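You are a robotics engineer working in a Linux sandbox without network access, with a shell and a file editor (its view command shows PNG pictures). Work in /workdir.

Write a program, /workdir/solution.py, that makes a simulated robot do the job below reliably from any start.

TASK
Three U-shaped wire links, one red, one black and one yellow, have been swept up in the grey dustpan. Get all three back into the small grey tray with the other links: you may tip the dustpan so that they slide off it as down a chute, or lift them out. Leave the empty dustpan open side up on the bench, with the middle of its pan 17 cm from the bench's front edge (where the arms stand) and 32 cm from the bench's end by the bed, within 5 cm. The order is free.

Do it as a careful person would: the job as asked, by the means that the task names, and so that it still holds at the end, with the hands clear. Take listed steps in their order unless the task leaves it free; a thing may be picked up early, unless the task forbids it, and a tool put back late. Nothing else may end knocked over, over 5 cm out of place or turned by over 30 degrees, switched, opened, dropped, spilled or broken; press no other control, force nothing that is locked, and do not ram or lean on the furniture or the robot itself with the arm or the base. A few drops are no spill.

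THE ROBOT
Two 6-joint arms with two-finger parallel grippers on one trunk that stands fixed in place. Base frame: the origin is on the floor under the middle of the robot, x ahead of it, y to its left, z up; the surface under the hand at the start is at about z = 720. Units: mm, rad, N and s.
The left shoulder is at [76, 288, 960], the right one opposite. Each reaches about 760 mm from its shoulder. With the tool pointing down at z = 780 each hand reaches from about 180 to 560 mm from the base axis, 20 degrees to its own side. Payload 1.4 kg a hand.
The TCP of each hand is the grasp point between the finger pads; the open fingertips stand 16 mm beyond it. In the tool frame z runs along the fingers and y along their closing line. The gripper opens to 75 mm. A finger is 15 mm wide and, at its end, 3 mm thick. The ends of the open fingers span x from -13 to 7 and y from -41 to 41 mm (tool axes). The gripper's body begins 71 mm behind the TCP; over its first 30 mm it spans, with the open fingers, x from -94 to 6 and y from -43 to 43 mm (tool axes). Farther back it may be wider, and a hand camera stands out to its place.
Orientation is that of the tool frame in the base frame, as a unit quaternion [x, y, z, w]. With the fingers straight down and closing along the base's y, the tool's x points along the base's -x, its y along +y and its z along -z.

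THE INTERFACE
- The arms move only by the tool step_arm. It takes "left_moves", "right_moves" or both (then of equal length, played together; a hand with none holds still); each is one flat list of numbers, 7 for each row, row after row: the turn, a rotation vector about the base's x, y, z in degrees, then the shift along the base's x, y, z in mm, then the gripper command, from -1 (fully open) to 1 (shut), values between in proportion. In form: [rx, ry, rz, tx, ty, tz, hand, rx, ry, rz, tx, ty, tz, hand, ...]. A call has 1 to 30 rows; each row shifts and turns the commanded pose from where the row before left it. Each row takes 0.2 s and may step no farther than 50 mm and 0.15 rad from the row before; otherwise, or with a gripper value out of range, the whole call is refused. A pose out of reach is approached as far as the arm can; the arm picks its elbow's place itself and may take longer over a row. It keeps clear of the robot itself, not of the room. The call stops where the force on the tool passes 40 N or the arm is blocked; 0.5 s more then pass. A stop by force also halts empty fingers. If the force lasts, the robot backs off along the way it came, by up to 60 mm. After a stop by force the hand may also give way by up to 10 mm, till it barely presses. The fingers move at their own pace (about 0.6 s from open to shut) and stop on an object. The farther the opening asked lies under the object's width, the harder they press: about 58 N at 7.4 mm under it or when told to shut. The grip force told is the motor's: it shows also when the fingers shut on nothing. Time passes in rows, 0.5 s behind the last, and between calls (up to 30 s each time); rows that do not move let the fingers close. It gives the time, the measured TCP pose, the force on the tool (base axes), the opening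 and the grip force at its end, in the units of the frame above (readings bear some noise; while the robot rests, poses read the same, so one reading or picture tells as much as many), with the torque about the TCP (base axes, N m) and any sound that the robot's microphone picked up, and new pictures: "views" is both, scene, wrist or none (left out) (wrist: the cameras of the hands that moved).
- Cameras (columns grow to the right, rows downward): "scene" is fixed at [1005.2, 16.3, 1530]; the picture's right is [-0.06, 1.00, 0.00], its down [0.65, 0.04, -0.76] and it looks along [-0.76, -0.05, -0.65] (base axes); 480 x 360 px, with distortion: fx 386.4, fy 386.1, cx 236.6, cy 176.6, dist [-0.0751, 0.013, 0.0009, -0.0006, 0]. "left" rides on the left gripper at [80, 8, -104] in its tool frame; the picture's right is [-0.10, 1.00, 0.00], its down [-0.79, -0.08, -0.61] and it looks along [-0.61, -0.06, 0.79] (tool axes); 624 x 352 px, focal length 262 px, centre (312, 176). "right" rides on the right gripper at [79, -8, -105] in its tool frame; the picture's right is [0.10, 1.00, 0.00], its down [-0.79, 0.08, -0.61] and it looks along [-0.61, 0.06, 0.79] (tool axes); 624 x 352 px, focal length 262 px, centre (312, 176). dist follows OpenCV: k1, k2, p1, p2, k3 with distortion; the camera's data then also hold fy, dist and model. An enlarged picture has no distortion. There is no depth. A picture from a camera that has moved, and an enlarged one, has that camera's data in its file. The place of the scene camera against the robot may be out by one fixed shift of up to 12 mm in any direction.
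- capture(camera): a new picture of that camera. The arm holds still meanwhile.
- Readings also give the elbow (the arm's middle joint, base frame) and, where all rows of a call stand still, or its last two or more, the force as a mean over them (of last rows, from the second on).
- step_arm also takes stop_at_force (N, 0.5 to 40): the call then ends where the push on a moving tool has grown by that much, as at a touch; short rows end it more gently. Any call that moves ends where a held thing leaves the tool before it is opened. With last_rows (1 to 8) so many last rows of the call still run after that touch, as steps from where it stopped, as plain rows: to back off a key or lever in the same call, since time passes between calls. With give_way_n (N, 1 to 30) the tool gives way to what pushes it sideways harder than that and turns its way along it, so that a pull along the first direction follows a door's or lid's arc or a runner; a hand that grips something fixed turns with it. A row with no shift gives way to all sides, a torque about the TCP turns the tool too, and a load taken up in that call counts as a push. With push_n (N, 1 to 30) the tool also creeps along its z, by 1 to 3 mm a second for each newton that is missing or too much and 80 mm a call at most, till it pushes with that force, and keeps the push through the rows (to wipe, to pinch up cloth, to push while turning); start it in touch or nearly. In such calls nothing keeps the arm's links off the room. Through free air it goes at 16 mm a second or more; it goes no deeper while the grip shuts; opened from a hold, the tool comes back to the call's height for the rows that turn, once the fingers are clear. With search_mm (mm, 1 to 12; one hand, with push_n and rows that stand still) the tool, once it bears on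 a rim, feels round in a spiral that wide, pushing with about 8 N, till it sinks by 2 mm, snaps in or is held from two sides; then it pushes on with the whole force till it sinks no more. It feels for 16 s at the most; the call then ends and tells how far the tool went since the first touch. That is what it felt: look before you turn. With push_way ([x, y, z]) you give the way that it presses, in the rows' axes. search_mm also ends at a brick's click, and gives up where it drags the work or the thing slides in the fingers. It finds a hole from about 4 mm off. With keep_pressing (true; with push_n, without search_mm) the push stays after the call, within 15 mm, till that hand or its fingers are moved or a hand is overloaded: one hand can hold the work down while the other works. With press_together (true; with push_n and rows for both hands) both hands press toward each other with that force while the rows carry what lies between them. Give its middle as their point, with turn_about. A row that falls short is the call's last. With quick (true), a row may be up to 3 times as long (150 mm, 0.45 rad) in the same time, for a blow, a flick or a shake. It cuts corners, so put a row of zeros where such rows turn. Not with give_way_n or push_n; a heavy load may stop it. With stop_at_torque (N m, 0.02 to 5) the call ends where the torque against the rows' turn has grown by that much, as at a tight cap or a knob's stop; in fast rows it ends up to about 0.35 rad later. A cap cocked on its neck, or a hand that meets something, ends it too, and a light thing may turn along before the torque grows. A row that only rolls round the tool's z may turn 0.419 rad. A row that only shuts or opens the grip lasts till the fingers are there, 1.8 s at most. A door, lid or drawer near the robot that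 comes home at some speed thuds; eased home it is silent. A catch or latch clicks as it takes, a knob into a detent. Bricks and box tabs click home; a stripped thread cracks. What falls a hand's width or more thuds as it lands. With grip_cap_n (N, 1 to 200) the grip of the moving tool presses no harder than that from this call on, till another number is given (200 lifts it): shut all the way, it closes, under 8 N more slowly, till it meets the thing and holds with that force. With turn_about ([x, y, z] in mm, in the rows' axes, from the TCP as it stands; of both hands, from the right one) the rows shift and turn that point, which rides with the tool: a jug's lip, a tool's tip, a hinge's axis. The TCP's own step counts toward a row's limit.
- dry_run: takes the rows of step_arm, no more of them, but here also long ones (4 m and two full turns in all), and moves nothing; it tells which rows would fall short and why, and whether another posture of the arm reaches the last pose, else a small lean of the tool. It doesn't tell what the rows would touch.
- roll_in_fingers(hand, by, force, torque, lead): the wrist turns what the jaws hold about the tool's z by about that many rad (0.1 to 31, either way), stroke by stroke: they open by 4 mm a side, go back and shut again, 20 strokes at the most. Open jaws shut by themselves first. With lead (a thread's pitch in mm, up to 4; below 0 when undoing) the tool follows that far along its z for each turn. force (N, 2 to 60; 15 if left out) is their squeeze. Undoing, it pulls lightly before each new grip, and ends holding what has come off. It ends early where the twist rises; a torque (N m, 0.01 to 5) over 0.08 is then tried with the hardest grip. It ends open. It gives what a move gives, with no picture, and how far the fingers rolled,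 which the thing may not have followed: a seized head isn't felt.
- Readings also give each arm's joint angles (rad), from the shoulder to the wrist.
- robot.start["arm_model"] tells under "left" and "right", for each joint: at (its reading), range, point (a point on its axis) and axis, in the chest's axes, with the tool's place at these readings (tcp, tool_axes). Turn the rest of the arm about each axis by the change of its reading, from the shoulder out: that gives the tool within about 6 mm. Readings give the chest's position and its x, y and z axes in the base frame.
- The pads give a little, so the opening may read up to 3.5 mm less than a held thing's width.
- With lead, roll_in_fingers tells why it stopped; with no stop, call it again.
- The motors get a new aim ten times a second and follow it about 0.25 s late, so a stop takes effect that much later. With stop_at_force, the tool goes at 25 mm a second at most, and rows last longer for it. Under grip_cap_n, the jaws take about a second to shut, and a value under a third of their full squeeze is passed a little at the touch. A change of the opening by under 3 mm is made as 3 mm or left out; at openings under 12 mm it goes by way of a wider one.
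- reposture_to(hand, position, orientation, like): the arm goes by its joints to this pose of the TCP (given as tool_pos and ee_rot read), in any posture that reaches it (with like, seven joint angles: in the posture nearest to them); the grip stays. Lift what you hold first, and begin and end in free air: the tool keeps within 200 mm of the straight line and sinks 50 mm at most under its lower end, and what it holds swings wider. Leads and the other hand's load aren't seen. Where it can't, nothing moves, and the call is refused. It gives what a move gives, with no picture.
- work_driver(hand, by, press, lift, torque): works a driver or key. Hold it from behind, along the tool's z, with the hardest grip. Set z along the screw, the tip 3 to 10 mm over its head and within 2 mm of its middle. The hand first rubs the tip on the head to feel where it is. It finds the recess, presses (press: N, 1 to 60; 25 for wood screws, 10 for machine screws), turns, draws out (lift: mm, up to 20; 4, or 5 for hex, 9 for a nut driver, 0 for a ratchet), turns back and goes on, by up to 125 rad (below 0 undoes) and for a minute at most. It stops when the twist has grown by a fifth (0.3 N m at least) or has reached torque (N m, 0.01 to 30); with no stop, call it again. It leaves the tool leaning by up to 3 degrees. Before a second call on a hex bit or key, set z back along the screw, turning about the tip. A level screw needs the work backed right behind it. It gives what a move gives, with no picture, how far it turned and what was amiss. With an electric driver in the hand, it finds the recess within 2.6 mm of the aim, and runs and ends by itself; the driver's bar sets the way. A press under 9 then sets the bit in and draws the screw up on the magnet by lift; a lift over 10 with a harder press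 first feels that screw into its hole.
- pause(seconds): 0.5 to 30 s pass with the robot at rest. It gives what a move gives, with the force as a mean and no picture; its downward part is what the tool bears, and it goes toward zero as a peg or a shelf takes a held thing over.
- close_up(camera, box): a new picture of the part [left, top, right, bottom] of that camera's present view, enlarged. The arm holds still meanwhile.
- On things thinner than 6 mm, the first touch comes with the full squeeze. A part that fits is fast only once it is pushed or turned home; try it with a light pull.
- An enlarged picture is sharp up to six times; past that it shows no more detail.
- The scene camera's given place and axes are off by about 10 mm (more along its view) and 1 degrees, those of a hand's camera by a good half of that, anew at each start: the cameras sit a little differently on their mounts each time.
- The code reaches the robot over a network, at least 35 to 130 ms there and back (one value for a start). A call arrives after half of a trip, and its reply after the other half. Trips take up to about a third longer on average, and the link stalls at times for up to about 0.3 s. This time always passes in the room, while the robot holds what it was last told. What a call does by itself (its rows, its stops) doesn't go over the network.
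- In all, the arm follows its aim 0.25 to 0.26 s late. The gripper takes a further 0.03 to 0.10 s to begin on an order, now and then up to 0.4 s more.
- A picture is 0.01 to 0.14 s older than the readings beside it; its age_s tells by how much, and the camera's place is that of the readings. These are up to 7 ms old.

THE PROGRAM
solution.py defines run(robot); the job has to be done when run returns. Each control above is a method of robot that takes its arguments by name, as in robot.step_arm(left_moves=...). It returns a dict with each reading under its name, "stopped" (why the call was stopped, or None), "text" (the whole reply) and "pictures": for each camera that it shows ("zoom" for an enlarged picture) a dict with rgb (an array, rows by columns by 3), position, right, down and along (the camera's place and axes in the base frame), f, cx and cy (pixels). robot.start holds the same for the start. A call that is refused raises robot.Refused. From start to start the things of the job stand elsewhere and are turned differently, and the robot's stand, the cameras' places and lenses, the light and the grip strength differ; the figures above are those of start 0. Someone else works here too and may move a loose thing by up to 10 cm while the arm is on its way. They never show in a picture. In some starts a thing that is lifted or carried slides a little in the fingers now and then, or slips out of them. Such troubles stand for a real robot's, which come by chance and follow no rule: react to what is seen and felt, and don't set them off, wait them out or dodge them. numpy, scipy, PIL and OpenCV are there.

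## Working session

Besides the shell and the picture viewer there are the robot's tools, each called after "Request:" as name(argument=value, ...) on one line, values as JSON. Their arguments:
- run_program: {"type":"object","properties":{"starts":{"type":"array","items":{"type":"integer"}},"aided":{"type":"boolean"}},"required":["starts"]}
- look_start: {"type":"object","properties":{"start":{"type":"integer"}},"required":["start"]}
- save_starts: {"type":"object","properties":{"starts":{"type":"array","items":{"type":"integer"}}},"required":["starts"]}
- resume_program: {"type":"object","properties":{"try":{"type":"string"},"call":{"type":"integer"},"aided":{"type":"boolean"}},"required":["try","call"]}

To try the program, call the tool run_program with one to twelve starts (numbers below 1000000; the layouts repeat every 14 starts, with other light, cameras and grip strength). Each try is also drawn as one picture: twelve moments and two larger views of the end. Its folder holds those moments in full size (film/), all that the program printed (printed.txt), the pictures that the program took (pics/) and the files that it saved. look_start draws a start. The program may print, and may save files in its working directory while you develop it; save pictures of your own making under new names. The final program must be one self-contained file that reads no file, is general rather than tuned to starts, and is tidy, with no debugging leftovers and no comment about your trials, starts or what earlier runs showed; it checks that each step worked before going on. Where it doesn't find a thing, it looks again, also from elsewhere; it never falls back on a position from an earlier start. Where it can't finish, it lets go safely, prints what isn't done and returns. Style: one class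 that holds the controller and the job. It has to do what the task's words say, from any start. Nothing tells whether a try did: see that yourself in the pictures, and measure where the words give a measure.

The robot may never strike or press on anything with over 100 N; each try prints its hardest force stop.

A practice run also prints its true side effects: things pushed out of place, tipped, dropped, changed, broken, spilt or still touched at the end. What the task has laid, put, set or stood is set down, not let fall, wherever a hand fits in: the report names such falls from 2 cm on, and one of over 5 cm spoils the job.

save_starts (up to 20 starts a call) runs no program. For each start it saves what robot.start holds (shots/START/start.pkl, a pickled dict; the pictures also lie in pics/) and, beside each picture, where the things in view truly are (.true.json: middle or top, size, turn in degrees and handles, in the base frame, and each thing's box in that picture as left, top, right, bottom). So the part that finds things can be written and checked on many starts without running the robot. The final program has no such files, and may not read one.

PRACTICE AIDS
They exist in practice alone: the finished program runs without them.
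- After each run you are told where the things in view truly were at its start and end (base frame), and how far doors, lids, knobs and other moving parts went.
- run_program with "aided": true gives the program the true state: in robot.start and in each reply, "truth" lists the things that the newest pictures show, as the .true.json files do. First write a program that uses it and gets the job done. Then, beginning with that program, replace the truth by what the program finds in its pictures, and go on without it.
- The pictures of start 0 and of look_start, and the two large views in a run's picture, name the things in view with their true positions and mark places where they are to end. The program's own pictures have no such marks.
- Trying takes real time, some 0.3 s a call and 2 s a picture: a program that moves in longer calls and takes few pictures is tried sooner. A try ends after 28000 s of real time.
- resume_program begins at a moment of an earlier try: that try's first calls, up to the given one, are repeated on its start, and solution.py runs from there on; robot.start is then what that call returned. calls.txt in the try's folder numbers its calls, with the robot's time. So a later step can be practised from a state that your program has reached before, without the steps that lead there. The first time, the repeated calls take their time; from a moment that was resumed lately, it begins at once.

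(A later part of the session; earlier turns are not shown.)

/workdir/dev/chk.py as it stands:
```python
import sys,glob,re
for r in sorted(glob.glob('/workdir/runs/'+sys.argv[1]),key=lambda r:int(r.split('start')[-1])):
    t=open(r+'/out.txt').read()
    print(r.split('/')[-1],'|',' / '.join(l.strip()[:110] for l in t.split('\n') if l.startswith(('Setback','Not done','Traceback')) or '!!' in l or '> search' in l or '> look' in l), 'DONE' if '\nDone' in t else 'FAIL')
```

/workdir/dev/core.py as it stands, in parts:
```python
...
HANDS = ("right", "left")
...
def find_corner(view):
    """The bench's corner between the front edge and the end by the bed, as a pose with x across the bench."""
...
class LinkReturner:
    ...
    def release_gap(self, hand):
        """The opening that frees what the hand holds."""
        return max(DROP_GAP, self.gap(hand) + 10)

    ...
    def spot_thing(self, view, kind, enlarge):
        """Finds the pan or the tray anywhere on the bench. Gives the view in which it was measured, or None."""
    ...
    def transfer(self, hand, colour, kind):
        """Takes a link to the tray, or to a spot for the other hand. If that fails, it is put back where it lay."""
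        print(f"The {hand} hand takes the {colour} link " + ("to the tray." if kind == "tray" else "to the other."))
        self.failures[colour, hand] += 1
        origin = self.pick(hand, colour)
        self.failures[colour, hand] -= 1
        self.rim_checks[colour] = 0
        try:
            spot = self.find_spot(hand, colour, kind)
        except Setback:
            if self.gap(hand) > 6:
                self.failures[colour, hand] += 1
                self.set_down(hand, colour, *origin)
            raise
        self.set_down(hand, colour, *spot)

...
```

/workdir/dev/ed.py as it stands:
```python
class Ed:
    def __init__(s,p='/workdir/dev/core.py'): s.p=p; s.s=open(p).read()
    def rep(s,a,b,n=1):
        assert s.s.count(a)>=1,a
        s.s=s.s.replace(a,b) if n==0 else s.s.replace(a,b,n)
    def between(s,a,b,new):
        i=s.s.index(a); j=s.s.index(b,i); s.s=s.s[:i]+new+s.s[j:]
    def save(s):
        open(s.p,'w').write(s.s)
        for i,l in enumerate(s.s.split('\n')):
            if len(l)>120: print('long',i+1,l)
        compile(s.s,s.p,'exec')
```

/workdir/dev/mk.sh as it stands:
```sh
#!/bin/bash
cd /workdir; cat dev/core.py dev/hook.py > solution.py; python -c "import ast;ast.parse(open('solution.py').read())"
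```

Request:
run_program(starts=[1,8], aided=true)

```text
start 1: the program ran to its end; ended at 350 s after 161 calls; force stops 0; side effects: none; picture: runs/023_start1/film.png
truly, at the start (base frame, mm): narrow red wire link middle [400.0, -124.0, 725.0], turned -90.0 degrees; grey link tray middle [316.0, 126.0, 731.0], turned -117.0 degrees; narrow black wire link middle [350.0, -104.0, 725.0], turned -90.0 degrees; narrow yellow wire link middle [300.0, -124.0, 725.0], turned -90.0 degrees; dustpan middle [350.0, -168.0, 752.0], turned 90.0 degrees; bench front top [300.0, 0.0, 720.0], turned -90.0 degrees; wide orange wire link middle [261.0, 88.0, 725.0], turned 8.0 degrees; wide grey wire link middle [284.0, 135.0, 725.0], turned -15.0 degrees; wide white wire link middle [308.0, 182.0, 725.0], turned -38.0 degrees; 8 cm straight yellow wire middle [570.0, -235.0, 732.0]; large cross-head screwdriver middle [671.0, -384.0, 733.0], turned 2.0 degrees; 8 cm gently bent dark blue wire middle [614.0, -231.0, 731.0]; charging cable plug middle [458.0, 161.0, 723.0], turned -78.0 degrees; combination pliers middle [662.0, -280.0, 737.0], turned -7.0 degrees; combination pliers handle middle [655.0, -265.0, 737.0], turned to 0.0 degrees (shut 0.0, open 32.0); 7 cm J-shaped black wire middle [648.0, -213.0, 735.0]
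truly, at the end (base frame, mm): narrow red wire link middle [305.0, 140.0, 729.0], turned -23.0 degrees; grey link tray middle [316.0, 126.0, 731.0], turned -117.0 degrees; narrow black wire link middle [305.0, 134.0, 727.0], turned -34.0 degrees; narrow yellow wire link middle [315.0, 71.0, 725.0], turned -48.0 degrees; dustpan middle [374.0, -251.0, 752.0], turned 92.0 degrees; bench front top [300.0, 0.0, 720.0], turned -90.0 degrees; white charging cable middle [451.0, 349.0, 749.0]; wide white wire link middle [308.0, 182.0, 725.0], turned -38.0 degrees; white charger middle [490.0, 469.0, 771.0], turned -77.0 degrees; wide grey wire link middle [284.0, 135.0, 725.0], turned -15.0 degrees; pink plastic scrap middle [508.0, 418.0, 722.0], turned -30.0 degrees; charging cable plug middle [458.0, 161.0, 723.0], turned -78.0 degrees; wide orange wire link middle [262.0, 88.0, 725.0], turned 8.0 degrees; power strip middle [478.0, 522.0, 735.0], turned -77.0 degrees; empty blister pack middle [553.0, 342.0, 725.0], turned -28.0 degrees; 8 cm straight yellow wire middle [570.0, -235.0, 732.0]
truly, parts that move: combination pliers handle turns from 0 (shut) to 32 (open) degrees: 0 at the start, 0 to 0 on the way, 0 at the end; breaker lever turns from -22 (shut) to 22 (open) degrees: -22 at the start, -22 to -22 on the way, -22 at the end; green rocker switch turns from -8 (shut) to 8 (open) degrees: -8 at the start, -8 to -8 on the way, -8 at the end; long-nose pliers handle turns from 0 (shut) to 32 (open) degrees: 4 at the start, 4 to 4 on the way, 4 at the end
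Done: the three links lie in the tray and the dustpan stands in its place.
 calls 161 time 350.1

start 8: the program ran to its end; ended at 373 s after 176 calls; force stops 0; side effects: none; picture: runs/023_start8/film.png
truly, at the start (base frame, mm): narrow red wire link middle [450.0, -73.0, 725.0], turned -90.0 degrees; grey link tray middle [329.0, 199.0, 731.0], turned 47.0 degrees; narrow black wire link middle [400.0, -54.0, 725.0], turned -90.0 degrees; narrow yellow wire link middle [350.0, -73.0, 725.0], turned -90.0 degrees; dustpan middle [400.0, -118.0, 752.0], turned 90.0 degrees; bench front top [350.0, 50.0, 720.0], turned -90.0 degrees; wide white wire link middle [322.0, 143.0, 725.0], turned 127.0 degrees; wide grey wire link middle [357.0, 182.0, 725.0], turned 149.0 degrees; 8 cm straight yellow wire middle [620.0, -185.0, 732.0]; wide orange wire link middle [392.0, 221.0, 725.0], turned 172.0 degrees; right bench drawer middle [443.0, -179.0, 618.0], slid to 0.0 (shut 0.0, open 340.0); 8 cm gently bent dark blue wire middle [664.0, -181.0, 731.0]; large cross-head screwdriver middle [722.0, -334.0, 733.0], turned 2.0 degrees; charging cable plug middle [508.0, 212.0, 723.0], turned -78.0 degrees; 7 cm J-shaped black wire middle [698.0, -163.0, 735.0]; combination pliers middle [712.0, -230.0, 737.0], turned -7.0 degrees
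truly, at the end (base frame, mm): narrow red wire link middle [287.0, 172.0, 725.0], turned 49.0 degrees; grey link tray middle [329.0, 199.0, 731.0], turned 47.0 degrees; narrow black wire link middle [320.0, 215.0, 725.0], turned 49.0 degrees; narrow yellow wire link middle [353.0, 248.0, 725.0], turned 51.0 degrees; dustpan middle [326.0, -225.0, 752.0], turned 90.0 degrees; bench front top [350.0, 50.0, 720.0], turned -90.0 degrees; wide orange wire link middle [392.0, 221.0, 725.0], turned 172.0 degrees; wide grey wire link middle [357.0, 182.0, 725.0], turned 149.0 degrees; wide white wire link middle [322.0, 143.0, 725.0], turned 127.0 degrees; white charging cable middle [501.0, 399.0, 749.0]; charging cable plug middle [508.0, 212.0, 723.0], turned -78.0 degrees; white charger middle [540.0, 519.0, 771.0], turned -77.0 degrees; black lamp cord middle [346.0, 651.0, 738.0]; empty blister pack middle [602.0, 392.0, 725.0], turned -28.0 degrees; power strip middle [528.0, 572.0, 735.0], turned -77.0 degrees; black plug middle [521.0, 601.0, 759.0], turned -77.0 degrees
truly, parts that move: right bench drawer slides from 0 (shut) to 340 (open) mm: 0 at the start, 0 to 0 on the way, 0 at the end; breaker lever turns from -22 (shut) to 22 (open) degrees: -22 at the start, -22 to -22 on the way, -22 at the end; green rocker switch turns from -8 (shut) to 8 (open) degrees: -8 at the start, -8 to -8 on the way, -8 at the end; long-nose pliers handle turns from 0 (shut) to 32 (open) degrees: 4 at the start, 4 to 4 on the way, 4 at the end; combination pliers handle turns from 0 (shut) to 32 (open) degrees: 0 at the start, 0 to 0 on the way, 0 at the end
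Done: the three links lie in the tray and the dustpan stands in its place.
 calls 176 time 371.5
```

```bash
cd /workdir/dev && python chk.py '023_*' | sed -E 's/Setback: //g; s/> look_from_above\(([a-z]+), \[[^]]*\][^#]*/L\1/g' | cut -c1-1500; grep -h "^survey" ../runs/023_*/out.txt | cut -c1-250 | sed -n '1p;$p'
```

```text
023_start1 | Lright#3 / Lleft#11 / Lright#19 / Lright#43 / Lright#65 / the right hand can't reach [318. 131. 770.]. / Lright#86 / Lright#113 / > search_by_hand(black) #122 / Lright#148 / > search_by_hand(black) #155 DONE
023_start8 | Lright#3 / Lleft#11 / Lright#19 / > search_by_hand(red) #24 / Lright#55 / Lright#78 / Lright#104 / Lright#128 / Lright#153 / Lright#172 DONE
survey() -> None {pan: [342.0 -105.3 1.639], tray: [300.0 122.8 1.170]} {yellow: [293.0 -125.3 1.634], black: [342.0 -101.3 1.648], red: [394.0 -118.3 1.632]} corner [194.2 -566.8 0.084] contents 327 perches {} #25 cpu 8.4
survey() -> None {pan: [376.0 -192.4 1.511], tray: [407.9 169.6 0.766]} {yellow: [434.9 217.6 3.981], black: [398.9 186.6 3.963], red: [363.9 145.6 3.938]} corner [195.7 -501.4 -0.056] contents 843 perches {} #176 cpu 6.2
```

```bash
cd /workdir/dev && python - <<'EOF'
from ed import Ed
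e=Ed()
e.rep('''        if self.corner is None:
            self.corner = find_corner(whole)
        views = {kind: self.spot_thing(whole, kind, True) for kind in self.things}
''','''        views = {kind: self.spot_thing(whole, kind, True) for kind in self.things}
        if self.corner is None or not views["pan"]:
            self.corner = find_corner(whole)
''')
e.rep('''        gap = max(gap, *(self.release_gap(hand) for hand in HANDS if self.opening[hand] == 0), 0)
''','''        gap = max([gap] + [self.release_gap(hand) for hand in HANDS if self.opening[hand] == 0])
''')
e.rep('''            except Setback as setback:
                print(f"Setback''','''            except (Setback, self.robot.Refused) as setback:
                print(f"Setback''')
e.save()
EOF
python -m pyflakes core.py 2>&1 | head; python - <<'EOF'
import re,ast
s=open('/workdir/dev/core.py').read(); t=ast.parse(s)
names=set()
for n in ast.walk(t):
    if isinstance(n,ast.FunctionDef): names.add(n.name)
for n in t.body:
    if isinstance(n,ast.Assign):
        for x in ast.walk(n.targets[0]):
            if isinstance(x,ast.Name): names.add(x.id)
print([n for n in names if len(re.findall(r'\b'+n+r'\b',s))<2])
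EOF
./mk.sh
```

```text
python3.13: No module named pyflakes
['__init__']
```

Request:
run_program(starts=[24,25,26,27,28,29,30,31,32,33,34,35])

```text
start 24: the program ran to its end; ended at 224 s after 105 calls; force stops 0; side effects: none; picture: runs/024_start24/film.png
truly, at the start (base frame, mm): narrow red wire link middle [450.0, -124.0, 725.0], turned -90.0 degrees; grey link tray middle [282.0, 112.0, 731.0], turned 178.0 degrees; narrow black wire link middle [400.0, -104.0, 725.0], turned -90.0 degrees; narrow yellow wire link middle [350.0, -124.0, 725.0], turned -90.0 degrees; dustpan middle [400.0, -168.0, 752.0], turned 90.0 degrees; bench front top [350.0, 0.0, 720.0], turned -90.0 degrees; wide grey wire link middle [277.0, 145.0, 725.0], turned -80.0 degrees; wide orange wire link middle [224.0, 145.0, 725.0], turned -57.0 degrees; wide white wire link middle [329.0, 143.0, 725.0], turned -103.0 degrees; charging cable plug middle [508.0, 161.0, 723.0], turned -78.0 degrees; right bench drawer middle [443.0, -229.0, 618.0], slid to 0.0 (shut 0.0, open 340.0); 8 cm straight yellow wire middle [620.0, -235.0, 732.0]; breaker lever middle [638.0, 51.0, 779.0], turned to -22.0 degrees (shut -22.0, open 22.0); 8 cm gently bent dark blue wire middle [664.0, -231.0, 731.0]; green rocker switch middle [650.0, -41.0, 765.0], turned to -8.0 degrees (shut -8.0, open 8.0); white charging cable middle [501.0, 349.0, 749.0]
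truly, at the end (base frame, mm): narrow red wire link middle [234.0, 97.0, 725.0], turned -92.0 degrees; grey link tray middle [282.0, 112.0, 731.0], turned 178.0 degrees; narrow black wire link middle [281.0, 95.0, 725.0], turned 165.0 degrees; narrow yellow wire link middle [332.0, 87.0, 725.0], turned -14.0 degrees; dustpan middle [377.0, -308.0, 752.0], turned 90.0 degrees; bench front top [350.0, 0.0, 720.0], turned -90.0 degrees; wide grey wire link middle [277.0, 145.0, 725.0], turned -80.0 degrees; wide orange wire link middle [224.0, 145.0, 725.0], turned -57.0 degrees; wide white wire link middle [329.0, 143.0, 725.0], turned -103.0 degrees; white charging cable middle [501.0, 349.0, 749.0]; white charger middle [540.0, 469.0, 771.0], turned -77.0 degrees; black lamp cord middle [346.0, 601.0, 738.0]; charging cable plug middle [508.0, 161.0, 723.0], turned -78.0 degrees; black plug middle [521.0, 551.0, 759.0], turned -77.0 degrees; power strip middle [528.0, 522.0, 735.0], turned -77.0 degrees; right bench drawer middle [443.0, -229.0, 618.0], slid to 0.0 (shut 0.0, open 340.0)
truly, parts that move: right bench drawer slides from 0 (shut) to 340 (open) mm: 0 at the start, 0 to 0 on the way, 0 at the end; breaker lever turns from -22 (shut) to 22 (open) degrees: -22 at the start, -22 to -22 on the way, -22 at the end; green rocker switch turns from -8 (shut) to 8 (open) degrees: -8 at the start, -8 to -8 on the way, -8 at the end; combination pliers handle turns from 0 (shut) to 32 (open) degrees: 0 at the start, 0 to 0 on the way, 0 at the end
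Done: the three links lie in the tray and the dustpan stands in its place.
 calls 105 time 221.4

start 25: the program ran to its end; ended at 214 s after 113 calls; force stops 0; side effects: none; picture: runs/024_start25/film.png
truly, at the start (base frame, mm): narrow red wire link middle [400.0, -74.0, 725.0], turned -90.0 degrees; grey link tray middle [283.0, 240.0, 731.0], turned 25.0 degrees; narrow black wire link middle [350.0, -54.0, 725.0], turned -90.0 degrees; narrow yellow wire link middle [300.0, -74.0, 725.0], turned -90.0 degrees; dustpan middle [350.0, -118.0, 752.0], turned 90.0 degrees; bench front top [300.0, 50.0, 720.0], turned -90.0 degrees; wide white wire link middle [255.0, 191.0, 725.0], turned 104.0 degrees; wide grey wire link middle [302.0, 213.0, 725.0], turned 127.0 degrees; wide orange wire link middle [350.0, 236.0, 725.0], turned 150.0 degrees; charging cable plug middle [458.0, 211.0, 723.0], turned -78.0 degrees; 8 cm straight yellow wire middle [570.0, -185.0, 732.0]; breaker lever middle [588.0, 101.0, 779.0], turned to -22.0 degrees (shut -22.0, open 22.0); green rocker switch middle [600.0, 9.0, 765.0], turned to -8.0 degrees (shut -8.0, open 8.0); 8 cm gently bent dark blue wire middle [614.0, -181.0, 731.0]; yellow feed lead middle [626.0, 113.0, 780.0]; red switch lead middle [608.0, 38.0, 752.0]
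truly, at the end (base frame, mm): narrow red wire link middle [247.0, 243.0, 725.0], turned -60.0 degrees; grey link tray middle [283.0, 240.0, 731.0], turned 25.0 degrees; narrow black wire link middle [280.0, 257.0, 725.0], turned -61.0 degrees; narrow yellow wire link middle [313.0, 278.0, 725.0], turned -75.0 degrees; dustpan middle [331.0, -233.0, 752.0], turned 90.0 degrees; bench front top [300.0, 50.0, 720.0], turned -90.0 degrees; wide grey wire link middle [302.0, 213.0, 725.0], turned 127.0 degrees; wide orange wire link middle [350.0, 236.0, 725.0], turned 150.0 degrees; wide white wire link middle [255.0, 191.0, 725.0], turned 104.0 degrees; white charging cable middle [451.0, 399.0, 749.0]; charging cable plug middle [458.0, 211.0, 723.0], turned -78.0 degrees; white charger middle [490.0, 519.0, 771.0], turned -77.0 degrees; empty blister pack middle [553.0, 392.0, 725.0], turned -28.0 degrees; 8 cm straight yellow wire middle [570.0, -185.0, 732.0]; breaker lever middle [588.0, 101.0, 779.0], turned to -22.0 degrees (shut -22.0, open 22.0); large cross-head screwdriver middle [671.0, -334.0, 733.0], turned 2.0 degrees
truly, parts that move: breaker lever turns from -22 (shut) to 22 (open) degrees: -22 at the start, -22 to -22 on the way, -22 at the end; green rocker switch turns from -8 (shut) to 8 (open) degrees: -8 at the start, -8 to -8 on the way, -8 at the end; long-nose pliers handle turns from 0 (shut) to 32 (open) degrees: 4 at the start, 4 to 4 on the way, 4 at the end; combination pliers handle turns from 0 (shut) to 32 (open) degrees: 0 at the start, 0 to 0 on the way, 0 at the end
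Done: the three links lie in the tray and the dustpan stands in its place.
 calls 113 time 212.3

start 26: the program ran to its end; ended at 245 s after 131 calls; force stops 0; side effects: none; picture: runs/024_start26/film.png
truly, at the start (base frame, mm): narrow red wire link middle [450.0, -24.0, 725.0], turned -90.0 degrees; grey link tray middle [296.0, 290.0, 731.0], turned 88.0 degrees; narrow black wire link middle [400.0, -4.0, 725.0], turned -90.0 degrees; narrow yellow wire link middle [350.0, -24.0, 725.0], turned -90.0 degrees; dustpan middle [400.0, -68.0, 752.0], turned 90.0 degrees; bench front top [350.0, 100.0, 720.0], turned -90.0 degrees; wide white wire link middle [327.0, 243.0, 725.0], turned 167.0 degrees; wide grey wire link middle [329.0, 295.0, 725.0], turned -170.0 degrees; wide orange wire link middle [329.0, 348.0, 725.0], turned -147.0 degrees; charging cable plug middle [508.0, 261.0, 723.0], turned -78.0 degrees; breaker lever middle [638.0, 151.0, 779.0], turned to -22.0 degrees (shut -22.0, open 22.0); 8 cm straight yellow wire middle [620.0, -135.0, 732.0]; green rocker switch middle [650.0, 59.0, 765.0], turned to -8.0 degrees (shut -8.0, open 8.0); yellow feed lead middle [676.0, 163.0, 780.0]; red switch lead middle [658.0, 88.0, 752.0]; white charging cable middle [501.0, 449.0, 749.0]
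truly, at the end (base frame, mm): narrow red wire link middle [268.0, 230.0, 725.0], turned 168.0 degrees; grey link tray middle [297.0, 281.0, 731.0], turned 88.0 degrees; narrow black wire link middle [286.0, 315.0, 725.0], turned 75.0 degrees; narrow yellow wire link middle [294.0, 266.0, 725.0], turned 27.0 degrees; dustpan middle [382.0, -203.0, 752.0], turned 89.0 degrees; bench front top [350.0, 100.0, 720.0], turned -90.0 degrees; wide grey wire link middle [330.0, 288.0, 725.0], turned -170.0 degrees; wide orange wire link middle [330.0, 340.0, 725.0], turned -147.0 degrees; wide white wire link middle [328.0, 235.0, 725.0], turned 167.0 degrees; charging cable plug middle [508.0, 261.0, 723.0], turned -78.0 degrees; white charging cable middle [501.0, 449.0, 749.0]; white charger middle [540.0, 569.0, 771.0], turned -77.0 degrees; empty blister pack middle [603.0, 442.0, 725.0], turned -28.0 degrees; pink plastic scrap middle [558.0, 518.0, 722.0], turned -30.0 degrees; right bench drawer middle [443.0, -129.0, 618.0], slid to 0.0 (shut 0.0, open 340.0); breaker lever middle [638.0, 151.0, 779.0], turned to -22.0 degrees (shut -22.0, open 22.0)
truly, parts that move: breaker lever turns from -22 (shut) to 22 (open) degrees: -22 at the start, -22 to -22 on the way, -22 at the end; green rocker switch turns from -8 (shut) to 8 (open) degrees: -8 at the start, -8 to -8 on the way, -8 at the end; right bench drawer slides from 0 (shut) to 340 (open) mm: 0 at the start, 0 to 0 on the way, 0 at the end; long-nose pliers handle turns from 0 (shut) to 32 (open) degrees: 4 at the start, 4 to 4 on the way, 4 at the end; left bench drawer slides from 0 (shut) to 340 (open) mm: 0 at the start, 0 to 0 on the way, 0 at the end; combination pliers handle turns from 0 (shut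) to 32 (open) degrees: 0 at the start, 0 to 0 on the way, 0 at the end
Done: the three links lie in the tray and the dustpan stands in its place.
 calls 131 time 242.6

start 27: the program ran to its end; ended at 222 s after 116 calls; force stops 0; side effects: none; picture: runs/024_start27/film.png
truly, at the start (base frame, mm): narrow red wire link middle [400.0, -73.0, 725.0], turned -90.0 degrees; grey link tray middle [305.0, 184.0, 731.0], turned -34.0 degrees; narrow black wire link middle [350.0, -54.0, 725.0], turned -90.0 degrees; narrow yellow wire link middle [300.0, -73.0, 725.0], turned -90.0 degrees; dustpan middle [350.0, -118.0, 752.0], turned 90.0 degrees; bench front top [300.0, 50.0, 720.0], turned -90.0 degrees; wide orange wire link middle [336.0, 125.0, 725.0], turned 91.0 degrees; wide grey wire link middle [292.0, 154.0, 725.0], turned 68.0 degrees; wide white wire link middle [249.0, 183.0, 725.0], turned 45.0 degrees; charging cable plug middle [458.0, 212.0, 723.0], turned -78.0 degrees; breaker lever middle [588.0, 101.0, 779.0], turned to -22.0 degrees (shut -22.0, open 22.0); green rocker switch middle [600.0, 9.0, 765.0], turned to -8.0 degrees (shut -8.0, open 8.0); yellow feed lead middle [626.0, 114.0, 780.0]; 8 cm straight yellow wire middle [570.0, -185.0, 732.0]; long-nose pliers middle [630.0, 198.0, 737.0], turned -8.0 degrees; white charging cable middle [451.0, 399.0, 749.0]
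truly, at the end (base frame, mm): narrow red wire link middle [284.0, 221.0, 725.0], turned 62.0 degrees; grey link tray middle [305.0, 184.0, 731.0], turned -34.0 degrees; narrow black wire link middle [320.0, 201.0, 725.0], turned -105.0 degrees; narrow yellow wire link middle [361.0, 177.0, 725.0], turned -30.0 degrees; dustpan middle [339.0, -240.0, 752.0], turned 90.0 degrees; bench front top [300.0, 50.0, 720.0], turned -90.0 degrees; wide white wire link middle [249.0, 183.0, 725.0], turned 45.0 degrees; white charging cable middle [451.0, 399.0, 749.0]; wide grey wire link middle [292.0, 154.0, 725.0], turned 68.0 degrees; wide orange wire link middle [336.0, 125.0, 725.0], turned 91.0 degrees; charging cable plug middle [458.0, 212.0, 723.0], turned -78.0 degrees; white charger middle [490.0, 519.0, 771.0], turned -77.0 degrees; empty blister pack middle [552.0, 392.0, 725.0], turned -28.0 degrees; power strip middle [478.0, 572.0, 735.0], turned -77.0 degrees; black lamp cord middle [296.0, 651.0, 738.0]; black plug middle [471.0, 601.0, 759.0], turned -77.0 degrees
truly, parts that move: breaker lever turns from -22 (shut) to 22 (open) degrees: -22 at the start, -22 to -22 on the way, -22 at the end; green rocker switch turns from -8 (shut) to 8 (open) degrees: -8 at the start, -8 to -8 on the way, -8 at the end; long-nose pliers handle turns from 0 (shut) to 32 (open) degrees: 4 at the start, 4 to 4 on the way, 4 at the end; combination pliers handle turns from 0 (shut) to 32 (open) degrees: 0 at the start, 0 to 0 on the way, 0 at the end
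Done: the three links lie in the tray and the dustpan stands in its place.
 calls 116 time 220.0

start 28: the program ran to its end; ended at 370 s after 182 calls; force stops 0; side effects: none; picture: runs/024_start28/film.png
truly, at the start (base frame, mm): narrow red wire link middle [400.0, -124.0, 725.0], turned -90.0 degrees; grey link tray middle [298.0, 233.0, 731.0], turned -137.0 degrees; narrow black wire link middle [350.0, -104.0, 725.0], turned -90.0 degrees; narrow yellow wire link middle [300.0, -124.0, 725.0], turned -90.0 degrees; dustpan middle [350.0, -168.0, 752.0], turned 90.0 degrees; bench front top [300.0, 0.0, 720.0], turned -90.0 degrees; 8 cm straight yellow wire middle [570.0, -235.0, 732.0]; large cross-head screwdriver middle [671.0, -384.0, 733.0], turned 2.0 degrees; 8 cm gently bent dark blue wire middle [614.0, -231.0, 731.0]; wide grey wire link middle [271.0, 252.0, 725.0], turned -35.0 degrees; combination pliers middle [662.0, -280.0, 737.0], turned -7.0 degrees; charging cable plug middle [458.0, 161.0, 723.0], turned -78.0 degrees; combination pliers handle middle [655.0, -265.0, 737.0], turned to 0.0 degrees (shut 0.0, open 32.0); 7 cm J-shaped black wire middle [648.0, -213.0, 735.0]; 11 cm hooked dark blue wire middle [658.0, -237.0, 734.0]; wide white wire link middle [309.0, 288.0, 725.0], turned -58.0 degrees
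truly, at the end (base frame, mm): narrow red wire link middle [282.0, 186.0, 725.0], turned -46.0 degrees; grey link tray middle [298.0, 233.0, 731.0], turned -137.0 degrees; narrow black wire link middle [313.0, 216.0, 725.0], turned 44.0 degrees; narrow yellow wire link middle [350.0, 249.0, 725.0], turned 46.0 degrees; dustpan middle [330.0, -306.0, 752.0], turned 90.0 degrees; bench front top [300.0, 0.0, 720.0], turned -90.0 degrees; wide white wire link middle [309.0, 288.0, 725.0], turned -58.0 degrees; wide grey wire link middle [271.0, 252.0, 725.0], turned -35.0 degrees; white charging cable middle [451.0, 349.0, 749.0]; wide orange wire link middle [234.0, 215.0, 725.0], turned -12.0 degrees; white charger middle [490.0, 469.0, 771.0], turned -77.0 degrees; charging cable plug middle [458.0, 161.0, 723.0], turned -78.0 degrees; empty blister pack middle [553.0, 342.0, 725.0], turned -28.0 degrees; black plug middle [471.0, 551.0, 759.0], turned -77.0 degrees; power strip middle [478.0, 522.0, 735.0], turned -77.0 degrees; black lamp cord middle [296.0, 601.0, 738.0]
truly, parts that move: combination pliers handle turns from 0 (shut) to 32 (open) degrees: 0 at the start, 0 to 0 on the way, 0 at the end; breaker lever turns from -22 (shut) to 22 (open) degrees: -22 at the start, -22 to -22 on the way, -22 at the end; green rocker switch turns from -8 (shut) to 8 (open) degrees: -8 at the start, -8 to -8 on the way, -8 at the end; power strip switch turns from -10 (shut) to 10 (open) degrees: 10 at the start, 10 to 10 on the way, 10 at the end; long-nose pliers handle turns from 0 (shut) to 32 (open) degrees: 4 at the start, 4 to 4 on the way, 4 at the end
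Done: the three links lie in the tray and the dustpan stands in its place.
 calls 182 time 368.2

start 29: the program ran to its end; ended at 233 s after 113 calls; force stops 0; side effects: none; picture: runs/024_start29/film.png
truly, at the start (base frame, mm): narrow red wire link middle [400.0, -124.0, 725.0], turned -90.0 degrees; grey link tray middle [316.0, 126.0, 731.0], turned -117.0 degrees; narrow black wire link middle [350.0, -104.0, 725.0], turned -90.0 degrees; narrow yellow wire link middle [300.0, -124.0, 725.0], turned -90.0 degrees; dustpan middle [350.0, -168.0, 752.0], turned 90.0 degrees; bench front top [300.0, 0.0, 720.0], turned -90.0 degrees; wide orange wire link middle [261.0, 88.0, 725.0], turned 8.0 degrees; wide grey wire link middle [284.0, 135.0, 725.0], turned -15.0 degrees; wide white wire link middle [308.0, 182.0, 725.0], turned -38.0 degrees; 8 cm straight yellow wire middle [570.0, -235.0, 732.0]; charging cable plug middle [458.0, 161.0, 723.0], turned -78.0 degrees; breaker lever middle [588.0, 51.0, 779.0], turned to -22.0 degrees (shut -22.0, open 22.0); 8 cm gently bent dark blue wire middle [614.0, -231.0, 731.0]; large cross-head screwdriver middle [671.0, -384.0, 733.0], turned 2.0 degrees; green rocker switch middle [600.0, -41.0, 765.0], turned to -8.0 degrees (shut -8.0, open 8.0); combination pliers middle [662.0, -280.0, 737.0], turned -7.0 degrees
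truly, at the end (base frame, mm): narrow red wire link middle [340.0, 106.0, 725.0], turned -29.0 degrees; grey link tray middle [316.0, 126.0, 731.0], turned -117.0 degrees; narrow black wire link middle [354.0, 159.0, 725.0], turned 46.0 degrees; narrow yellow wire link middle [313.0, 79.0, 725.0], turned 152.0 degrees; dustpan middle [322.0, -309.0, 752.0], turned 90.0 degrees; bench front top [300.0, 0.0, 720.0], turned -90.0 degrees; white charging cable middle [451.0, 349.0, 749.0]; wide white wire link middle [308.0, 182.0, 725.0], turned -38.0 degrees; wide grey wire link middle [284.0, 135.0, 725.0], turned -15.0 degrees; white charger middle [490.0, 469.0, 771.0], turned -77.0 degrees; charging cable plug middle [458.0, 161.0, 723.0], turned -78.0 degrees; wide orange wire link middle [261.0, 88.0, 725.0], turned 8.0 degrees; empty blister pack middle [553.0, 342.0, 725.0], turned -28.0 degrees; black plug middle [471.0, 551.0, 759.0], turned -77.0 degrees; power strip middle [478.0, 522.0, 735.0], turned -77.0 degrees; black lamp cord middle [296.0, 601.0, 738.0]
truly, parts that move: breaker lever turns from -22 (shut) to 22 (open) degrees: -22 at the start, -22 to -22 on the way, -22 at the end; green rocker switch turns from -8 (shut) to 8 (open) degrees: -8 at the start, -8 to -8 on the way, -8 at the end; long-nose pliers handle turns from 0 (shut) to 32 (open) degrees: 4 at the start, 4 to 4 on the way, 4 at the end; combination pliers handle turns from 0 (shut) to 32 (open) degrees: 0 at the start, 0 to 0 on the way, 0 at the end
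Done: the three links lie in the tray and the dustpan stands in its place.
 calls 113 time 230.4

start 30: the program ran to its end; ended at 286 s after 150 calls; force stops 0; side effects: none; picture: runs/024_start30/film.png
truly, at the start (base frame, mm): narrow red wire link middle [400.0, -74.0, 725.0], turned -90.0 degrees; grey link tray middle [275.0, 255.0, 731.0], turned 120.0 degrees; narrow black wire link middle [350.0, -54.0, 725.0], turned -90.0 degrees; narrow yellow wire link middle [300.0, -74.0, 725.0], turned -90.0 degrees; dustpan middle [350.0, -118.0, 752.0], turned 90.0 degrees; bench front top [300.0, 50.0, 720.0], turned -90.0 degrees; wide white wire link middle [326.0, 231.0, 725.0], turned -161.0 degrees; charging cable plug middle [458.0, 211.0, 723.0], turned -78.0 degrees; wide grey wire link middle [300.0, 277.0, 725.0], turned -138.0 degrees; breaker lever middle [588.0, 101.0, 779.0], turned to -22.0 degrees (shut -22.0, open 22.0); wide orange wire link middle [273.0, 322.0, 725.0], turned -115.0 degrees; green rocker switch middle [600.0, 9.0, 765.0], turned to -8.0 degrees (shut -8.0, open 8.0); yellow feed lead middle [626.0, 113.0, 780.0]; red switch lead middle [608.0, 38.0, 752.0]; long-nose pliers middle [630.0, 198.0, 737.0], turned -8.0 degrees; white charging cable middle [451.0, 399.0, 749.0]
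truly, at the end (base frame, mm): narrow red wire link middle [243.0, 277.0, 725.0], turned -61.0 degrees; grey link tray middle [275.0, 255.0, 731.0], turned 120.0 degrees; narrow black wire link middle [266.0, 247.0, 725.0], turned -60.0 degrees; narrow yellow wire link middle [288.0, 202.0, 725.0], turned -60.0 degrees; dustpan middle [333.0, -247.0, 752.0], turned 90.0 degrees; bench front top [300.0, 50.0, 720.0], turned -90.0 degrees; wide orange wire link middle [273.0, 322.0, 725.0], turned -115.0 degrees; wide grey wire link middle [300.0, 277.0, 725.0], turned -138.0 degrees; wide white wire link middle [326.0, 231.0, 725.0], turned -161.0 degrees; white charging cable middle [451.0, 399.0, 749.0]; charging cable plug middle [458.0, 211.0, 723.0], turned -78.0 degrees; white charger middle [490.0, 519.0, 771.0], turned -77.0 degrees; empty blister pack middle [553.0, 392.0, 725.0], turned -28.0 degrees; 8 cm straight yellow wire middle [570.0, -185.0, 732.0]; power strip middle [478.0, 572.0, 735.0], turned -77.0 degrees; black lamp cord middle [296.0, 651.0, 738.0]
truly, parts that move: breaker lever turns from -22 (shut) to 22 (open) degrees: -22 at the start, -22 to -22 on the way, -22 at the end; green rocker switch turns from -8 (shut) to 8 (open) degrees: -8 at the start, -8 to -8 on the way, -8 at the end; long-nose pliers handle turns from 0 (shut) to 32 (open) degrees: 4 at the start, 4 to 4 on the way, 4 at the end; combination pliers handle turns from 0 (shut) to 32 (open) degrees: 0 at the start, 0 to 0 on the way, 0 at the end
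Done: the three links lie in the tray and the dustpan stands in its place.
 calls 150 time 283.8

start 31: the program ran to its end; ended at 244 s after 130 calls; force stops 0; side effects: none; picture: runs/024_start31/film.png
truly, at the start (base frame, mm): narrow red wire link middle [400.0, -74.0, 725.0], turned -90.0 degrees; grey link tray middle [256.0, 209.0, 731.0], turned 18.0 degrees; narrow black wire link middle [350.0, -54.0, 725.0], turned -90.0 degrees; narrow yellow wire link middle [300.0, -74.0, 725.0], turned -90.0 degrees; dustpan middle [350.0, -118.0, 752.0], turned 90.0 degrees; bench front top [300.0, 50.0, 720.0], turned -90.0 degrees; wide orange wire link middle [322.0, 198.0, 725.0], turned 143.0 degrees; charging cable plug middle [458.0, 211.0, 723.0], turned -78.0 degrees; breaker lever middle [588.0, 101.0, 779.0], turned to -22.0 degrees (shut -22.0, open 22.0); green rocker switch middle [600.0, 9.0, 765.0], turned to -8.0 degrees (shut -8.0, open 8.0); yellow feed lead middle [626.0, 113.0, 780.0]; 8 cm straight yellow wire middle [570.0, -185.0, 732.0]; long-nose pliers middle [630.0, 198.0, 737.0], turned -8.0 degrees; 8 cm gently bent dark blue wire middle [614.0, -181.0, 731.0]; wiring practice board middle [656.0, 33.0, 776.0], turned -83.0 degrees; long-nose pliers handle middle [623.0, 229.0, 737.0], turned to 4.0 degrees (shut 0.0, open 32.0)
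truly, at the end (base frame, mm): narrow red wire link middle [225.0, 213.0, 725.0], turned -77.0 degrees; grey link tray middle [256.0, 209.0, 731.0], turned 18.0 degrees; narrow black wire link middle [258.0, 226.0, 725.0], turned -76.0 degrees; narrow yellow wire link middle [295.0, 247.0, 725.0], turned -76.0 degrees; dustpan middle [337.0, -243.0, 752.0], turned 90.0 degrees; bench front top [300.0, 50.0, 720.0], turned -90.0 degrees; wide orange wire link middle [322.0, 198.0, 725.0], turned 143.0 degrees; wide grey wire link middle [272.0, 180.0, 725.0], turned 120.0 degrees; white charging cable middle [451.0, 399.0, 749.0]; wide white wire link middle [222.0, 164.0, 725.0], turned 97.0 degrees; charging cable plug middle [458.0, 211.0, 723.0], turned -78.0 degrees; white charger middle [490.0, 519.0, 771.0], turned -77.0 degrees; black lamp cord middle [296.0, 651.0, 738.0]; empty blister pack middle [553.0, 392.0, 725.0], turned -28.0 degrees; power strip middle [478.0, 572.0, 735.0], turned -77.0 degrees; black plug middle [471.0, 601.0, 759.0], turned -77.0 degrees
truly, parts that move: breaker lever turns from -22 (shut) to 22 (open) degrees: -22 at the start, -22 to -22 on the way, -22 at the end; green rocker switch turns from -8 (shut) to 8 (open) degrees: -8 at the start, -8 to -8 on the way, -8 at the end; long-nose pliers handle turns from 0 (shut) to 32 (open) degrees: 4 at the start, 4 to 4 on the way, 4 at the end; combination pliers handle turns from 0 (shut) to 32 (open) degrees: 0 at the start, 0 to 0 on the way, 0 at the end
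Done: the three links lie in the tray and the dustpan stands in its place.
 calls 130 time 242.3

start 32: the program ran to its end; ended at 377 s after 178 calls; force stops 0; side effects: none; picture: runs/024_start32/film.png
truly, at the start (base frame, mm): narrow red wire link middle [400.0, -124.0, 725.0], turned -90.0 degrees; grey link tray middle [280.0, 215.0, 731.0], turned 51.0 degrees; narrow black wire link middle [350.0, -104.0, 725.0], turned -90.0 degrees; narrow yellow wire link middle [300.0, -124.0, 725.0], turned -90.0 degrees; dustpan middle [350.0, -168.0, 752.0], turned 90.0 degrees; bench front top [300.0, 0.0, 720.0], turned -90.0 degrees; wide white wire link middle [276.0, 159.0, 725.0], turned 130.0 degrees; wide grey wire link middle [309.0, 199.0, 725.0], turned 153.0 degrees; 8 cm straight yellow wire middle [570.0, -235.0, 732.0]; wide orange wire link middle [342.0, 240.0, 725.0], turned 176.0 degrees; charging cable plug middle [458.0, 161.0, 723.0], turned -78.0 degrees; 8 cm gently bent dark blue wire middle [614.0, -231.0, 731.0]; large cross-head screwdriver middle [671.0, -384.0, 733.0], turned 2.0 degrees; combination pliers middle [662.0, -280.0, 737.0], turned -7.0 degrees; combination pliers handle middle [655.0, -265.0, 737.0], turned to 0.0 degrees (shut 0.0, open 32.0); 7 cm J-shaped black wire middle [648.0, -213.0, 735.0]
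truly, at the end (base frame, mm): narrow red wire link middle [263.0, 218.0, 725.0], turned 74.0 degrees; grey link tray middle [280.0, 215.0, 731.0], turned 51.0 degrees; narrow black wire link middle [241.0, 184.0, 725.0], turned 60.0 degrees; narrow yellow wire link middle [298.0, 246.0, 725.0], turned -90.0 degrees; dustpan middle [330.0, -302.0, 752.0], turned 90.0 degrees; bench front top [300.0, 0.0, 720.0], turned -90.0 degrees; wide orange wire link middle [342.0, 240.0, 725.0], turned 176.0 degrees; wide grey wire link middle [309.0, 199.0, 725.0], turned 153.0 degrees; white charging cable middle [451.0, 349.0, 749.0]; wide white wire link middle [276.0, 159.0, 725.0], turned 130.0 degrees; white charger middle [490.0, 469.0, 771.0], turned -77.0 degrees; charging cable plug middle [458.0, 161.0, 723.0], turned -78.0 degrees; black lamp cord middle [296.0, 601.0, 738.0]; black plug middle [471.0, 551.0, 759.0], turned -77.0 degrees; power strip middle [478.0, 522.0, 735.0], turned -77.0 degrees; empty blister pack middle [553.0, 342.0, 725.0], turned -28.0 degrees
truly, parts that move: combination pliers handle turns from 0 (shut) to 32 (open) degrees: 0 at the start, 0 to 0 on the way, 0 at the end; breaker lever turns from -22 (shut) to 22 (open) degrees: -22 at the start, -22 to -22 on the way, -22 at the end; green rocker switch turns from -8 (shut) to 8 (open) degrees: -8 at the start, -8 to -8 on the way, -8 at the end; long-nose pliers handle turns from 0 (shut) to 32 (open) degrees: 4 at the start, 4 to 4 on the way, 4 at the end
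Done: the three links lie in the tray and the dustpan stands in its place.
 calls 178 time 375.4

start 33: the program ran to its end; ended at 397 s after 169 calls; force stops 0; side effects: none; picture: runs/024_start33/film.png
truly, at the start (base frame, mm): narrow red wire link middle [400.0, -73.0, 725.0], turned -90.0 degrees; grey link tray middle [350.0, 225.0, 731.0], turned -96.0 degrees; narrow black wire link middle [350.0, -54.0, 725.0], turned -90.0 degrees; narrow yellow wire link middle [300.0, -73.0, 725.0], turned -90.0 degrees; dustpan middle [350.0, -118.0, 752.0], turned 90.0 degrees; bench front top [300.0, 50.0, 720.0], turned -90.0 degrees; wide orange wire link middle [312.0, 170.0, 725.0], turned 29.0 degrees; wide grey wire link middle [317.0, 222.0, 725.0], turned 6.0 degrees; wide white wire link middle [323.0, 274.0, 725.0], turned -17.0 degrees; 8 cm straight yellow wire middle [570.0, -185.0, 732.0]; charging cable plug middle [458.0, 212.0, 723.0], turned -78.0 degrees; 8 cm gently bent dark blue wire middle [614.0, -181.0, 731.0]; breaker lever middle [588.0, 101.0, 779.0], turned to -22.0 degrees (shut -22.0, open 22.0); green rocker switch middle [600.0, 9.0, 765.0], turned to -8.0 degrees (shut -8.0, open 8.0); 7 cm J-shaped black wire middle [648.0, -163.0, 735.0]; 5 cm straight red wire middle [645.0, -139.0, 731.0]
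truly, at the end (base frame, mm): narrow red wire link middle [372.0, 246.0, 728.0], turned 86.0 degrees; grey link tray middle [351.0, 224.0, 731.0], turned -96.0 degrees; narrow black wire link middle [370.0, 238.0, 725.0], turned 95.0 degrees; narrow yellow wire link middle [363.0, 183.0, 725.0], turned -88.0 degrees; dustpan middle [336.0, -241.0, 752.0], turned 90.0 degrees; bench front top [300.0, 50.0, 720.0], turned -90.0 degrees; wide white wire link middle [323.0, 274.0, 725.0], turned -17.0 degrees; wide grey wire link middle [318.0, 221.0, 725.0], turned 6.0 degrees; wide orange wire link middle [313.0, 169.0, 725.0], turned 29.0 degrees; white charging cable middle [451.0, 399.0, 749.0]; charging cable plug middle [458.0, 212.0, 723.0], turned -78.0 degrees; pink plastic scrap middle [508.0, 468.0, 722.0], turned -30.0 degrees; empty blister pack middle [552.0, 392.0, 725.0], turned -28.0 degrees; 8 cm straight yellow wire middle [570.0, -185.0, 732.0]; power strip middle [478.0, 572.0, 735.0], turned -77.0 degrees; black lamp cord middle [296.0, 651.0, 738.0]
truly, parts that move: breaker lever turns from -22 (shut) to 22 (open) degrees: -22 at the start, -22 to -22 on the way, -22 at the end; green rocker switch turns from -8 (shut) to 8 (open) degrees: -8 at the start, -8 to -8 on the way, -8 at the end; long-nose pliers handle turns from 0 (shut) to 32 (open) degrees: 4 at the start, 4 to 4 on the way, 4 at the end; combination pliers handle turns from 0 (shut) to 32 (open) degrees: 0 at the start, 0 to 0 on the way, 0 at the end
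Not done: the black link isn't found.
 calls 169 time 396.6

start 34: the program ran to its end; ended at 274 s after 136 calls; force stops 0; side effects: none; picture: runs/024_start34/film.png
truly, at the start (base frame, mm): narrow red wire link middle [350.0, -74.0, 725.0], turned -90.0 degrees; grey link tray middle [289.0, 128.0, 731.0], turned 1.0 degrees; narrow black wire link middle [300.0, -54.0, 725.0], turned -90.0 degrees; narrow yellow wire link middle [250.0, -74.0, 725.0], turned -90.0 degrees; dustpan middle [300.0, -118.0, 752.0], turned 90.0 degrees; bench front top [250.0, 50.0, 720.0], turned -90.0 degrees; wide white wire link middle [243.0, 95.0, 725.0], turned 80.0 degrees; wide grey wire link middle [296.0, 96.0, 725.0], turned 103.0 degrees; wide orange wire link middle [348.0, 97.0, 725.0], turned 126.0 degrees; 8 cm straight yellow wire middle [520.0, -185.0, 732.0]; charging cable plug middle [408.0, 211.0, 723.0], turned -78.0 degrees; breaker lever middle [538.0, 101.0, 779.0], turned to -22.0 degrees (shut -22.0, open 22.0); 8 cm gently bent dark blue wire middle [564.0, -181.0, 731.0]; green rocker switch middle [550.0, 9.0, 765.0], turned to -8.0 degrees (shut -8.0, open 8.0); red switch lead middle [558.0, 38.0, 752.0]; 7 cm J-shaped black wire middle [598.0, -163.0, 735.0]
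truly, at the end (base frame, mm): narrow red wire link middle [258.0, 142.0, 725.0], turned -90.0 degrees; grey link tray middle [289.0, 128.0, 731.0], turned 1.0 degrees; narrow black wire link middle [297.0, 148.0, 725.0], turned -92.0 degrees; narrow yellow wire link middle [337.0, 148.0, 725.0], turned -90.0 degrees; dustpan middle [283.0, -235.0, 752.0], turned 91.0 degrees; bench front top [250.0, 50.0, 720.0], turned -90.0 degrees; white charging cable middle [401.0, 399.0, 749.0]; charging cable plug middle [408.0, 211.0, 723.0], turned -78.0 degrees; white charger middle [440.0, 519.0, 771.0], turned -77.0 degrees; wide grey wire link middle [296.0, 96.0, 725.0], turned 103.0 degrees; wide white wire link middle [243.0, 95.0, 725.0], turned 80.0 degrees; wide orange wire link middle [348.0, 97.0, 725.0], turned 126.0 degrees; empty blister pack middle [503.0, 392.0, 725.0], turned -28.0 degrees; 8 cm straight yellow wire middle [520.0, -185.0, 732.0]; large cross-head screwdriver middle [621.0, -334.0, 733.0], turned 2.0 degrees; power strip middle [428.0, 572.0, 735.0], turned -77.0 degrees
truly, parts that move: breaker lever turns from -22 (shut) to 22 (open) degrees: -22 at the start, -22 to -22 on the way, -22 at the end; green rocker switch turns from -8 (shut) to 8 (open) degrees: -8 at the start, -8 to -8 on the way, -8 at the end; long-nose pliers handle turns from 0 (shut) to 32 (open) degrees: 4 at the start, 4 to 4 on the way, 4 at the end; combination pliers handle turns from 0 (shut) to 32 (open) degrees: 0 at the start, 0 to 0 on the way, 0 at the end
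Done: the three links lie in the tray and the dustpan stands in its place.
 calls 136 time 271.2

start 35: the program ran to its end; ended at 183 s after 89 calls; force stops 0; side effects: none; picture: runs/024_start35/film.png
truly, at the start (base frame, mm): narrow red wire link middle [400.0, -23.0, 725.0], turned -90.0 degrees; grey link tray middle [332.0, 282.0, 731.0], turned 9.0 degrees; narrow black wire link middle [350.0, -4.0, 725.0], turned -90.0 degrees; narrow yellow wire link middle [300.0, -23.0, 725.0], turned -90.0 degrees; dustpan middle [350.0, -68.0, 752.0], turned 90.0 degrees; bench front top [300.0, 100.0, 720.0], turned -90.0 degrees; wide grey wire link middle [343.0, 251.0, 725.0], turned 111.0 degrees; wide white wire link middle [291.0, 243.0, 725.0], turned 88.0 degrees; wide orange wire link middle [395.0, 260.0, 725.0], turned 134.0 degrees; charging cable plug middle [458.0, 262.0, 723.0], turned -78.0 degrees; breaker lever middle [588.0, 151.0, 779.0], turned to -22.0 degrees (shut -22.0, open 22.0); yellow feed lead middle [626.0, 164.0, 780.0]; 8 cm straight yellow wire middle [570.0, -135.0, 732.0]; white charging cable middle [451.0, 449.0, 749.0]; green rocker switch middle [600.0, 59.0, 765.0], turned to -8.0 degrees (shut -8.0, open 8.0); long-nose pliers middle [630.0, 248.0, 737.0], turned -8.0 degrees
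truly, at the end (base frame, mm): narrow red wire link middle [291.0, 295.0, 725.0], turned -74.0 degrees; grey link tray middle [332.0, 282.0, 731.0], turned 9.0 degrees; narrow black wire link middle [333.0, 298.0, 725.0], turned -74.0 degrees; narrow yellow wire link middle [371.0, 303.0, 725.0], turned -74.0 degrees; dustpan middle [325.0, -207.0, 752.0], turned 89.0 degrees; bench front top [300.0, 100.0, 720.0], turned -90.0 degrees; wide white wire link middle [291.0, 243.0, 725.0], turned 88.0 degrees; wide grey wire link middle [343.0, 251.0, 725.0], turned 111.0 degrees; wide orange wire link middle [395.0, 260.0, 725.0], turned 134.0 degrees; charging cable plug middle [458.0, 262.0, 723.0], turned -78.0 degrees; white charging cable middle [451.0, 449.0, 749.0]; feed lead breaker end middle [575.0, 184.0, 755.0], turned -82.0 degrees; empty blister pack middle [552.0, 442.0, 725.0], turned -28.0 degrees; white charger middle [490.0, 569.0, 771.0], turned -77.0 degrees; breaker lever middle [588.0, 151.0, 779.0], turned to -22.0 degrees (shut -22.0, open 22.0); large cross-head screwdriver middle [672.0, -284.0, 733.0], turned 2.0 degrees
truly, parts that move: breaker lever turns from -22 (shut) to 22 (open) degrees: -22 at the start, -22 to -22 on the way, -22 at the end; green rocker switch turns from -8 (shut) to 8 (open) degrees: -8 at the start, -8 to -8 on the way, -8 at the end; long-nose pliers handle turns from 0 (shut) to 32 (open) degrees: 4 at the start, 4 to 4 on the way, 4 at the end; combination pliers handle turns from 0 (shut) to 32 (open) degrees: 0 at the start, 0 to 0 on the way, 0 at the end
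Done: the three links lie in the tray and the dustpan stands in its place.
 calls 89 time 180.3
```

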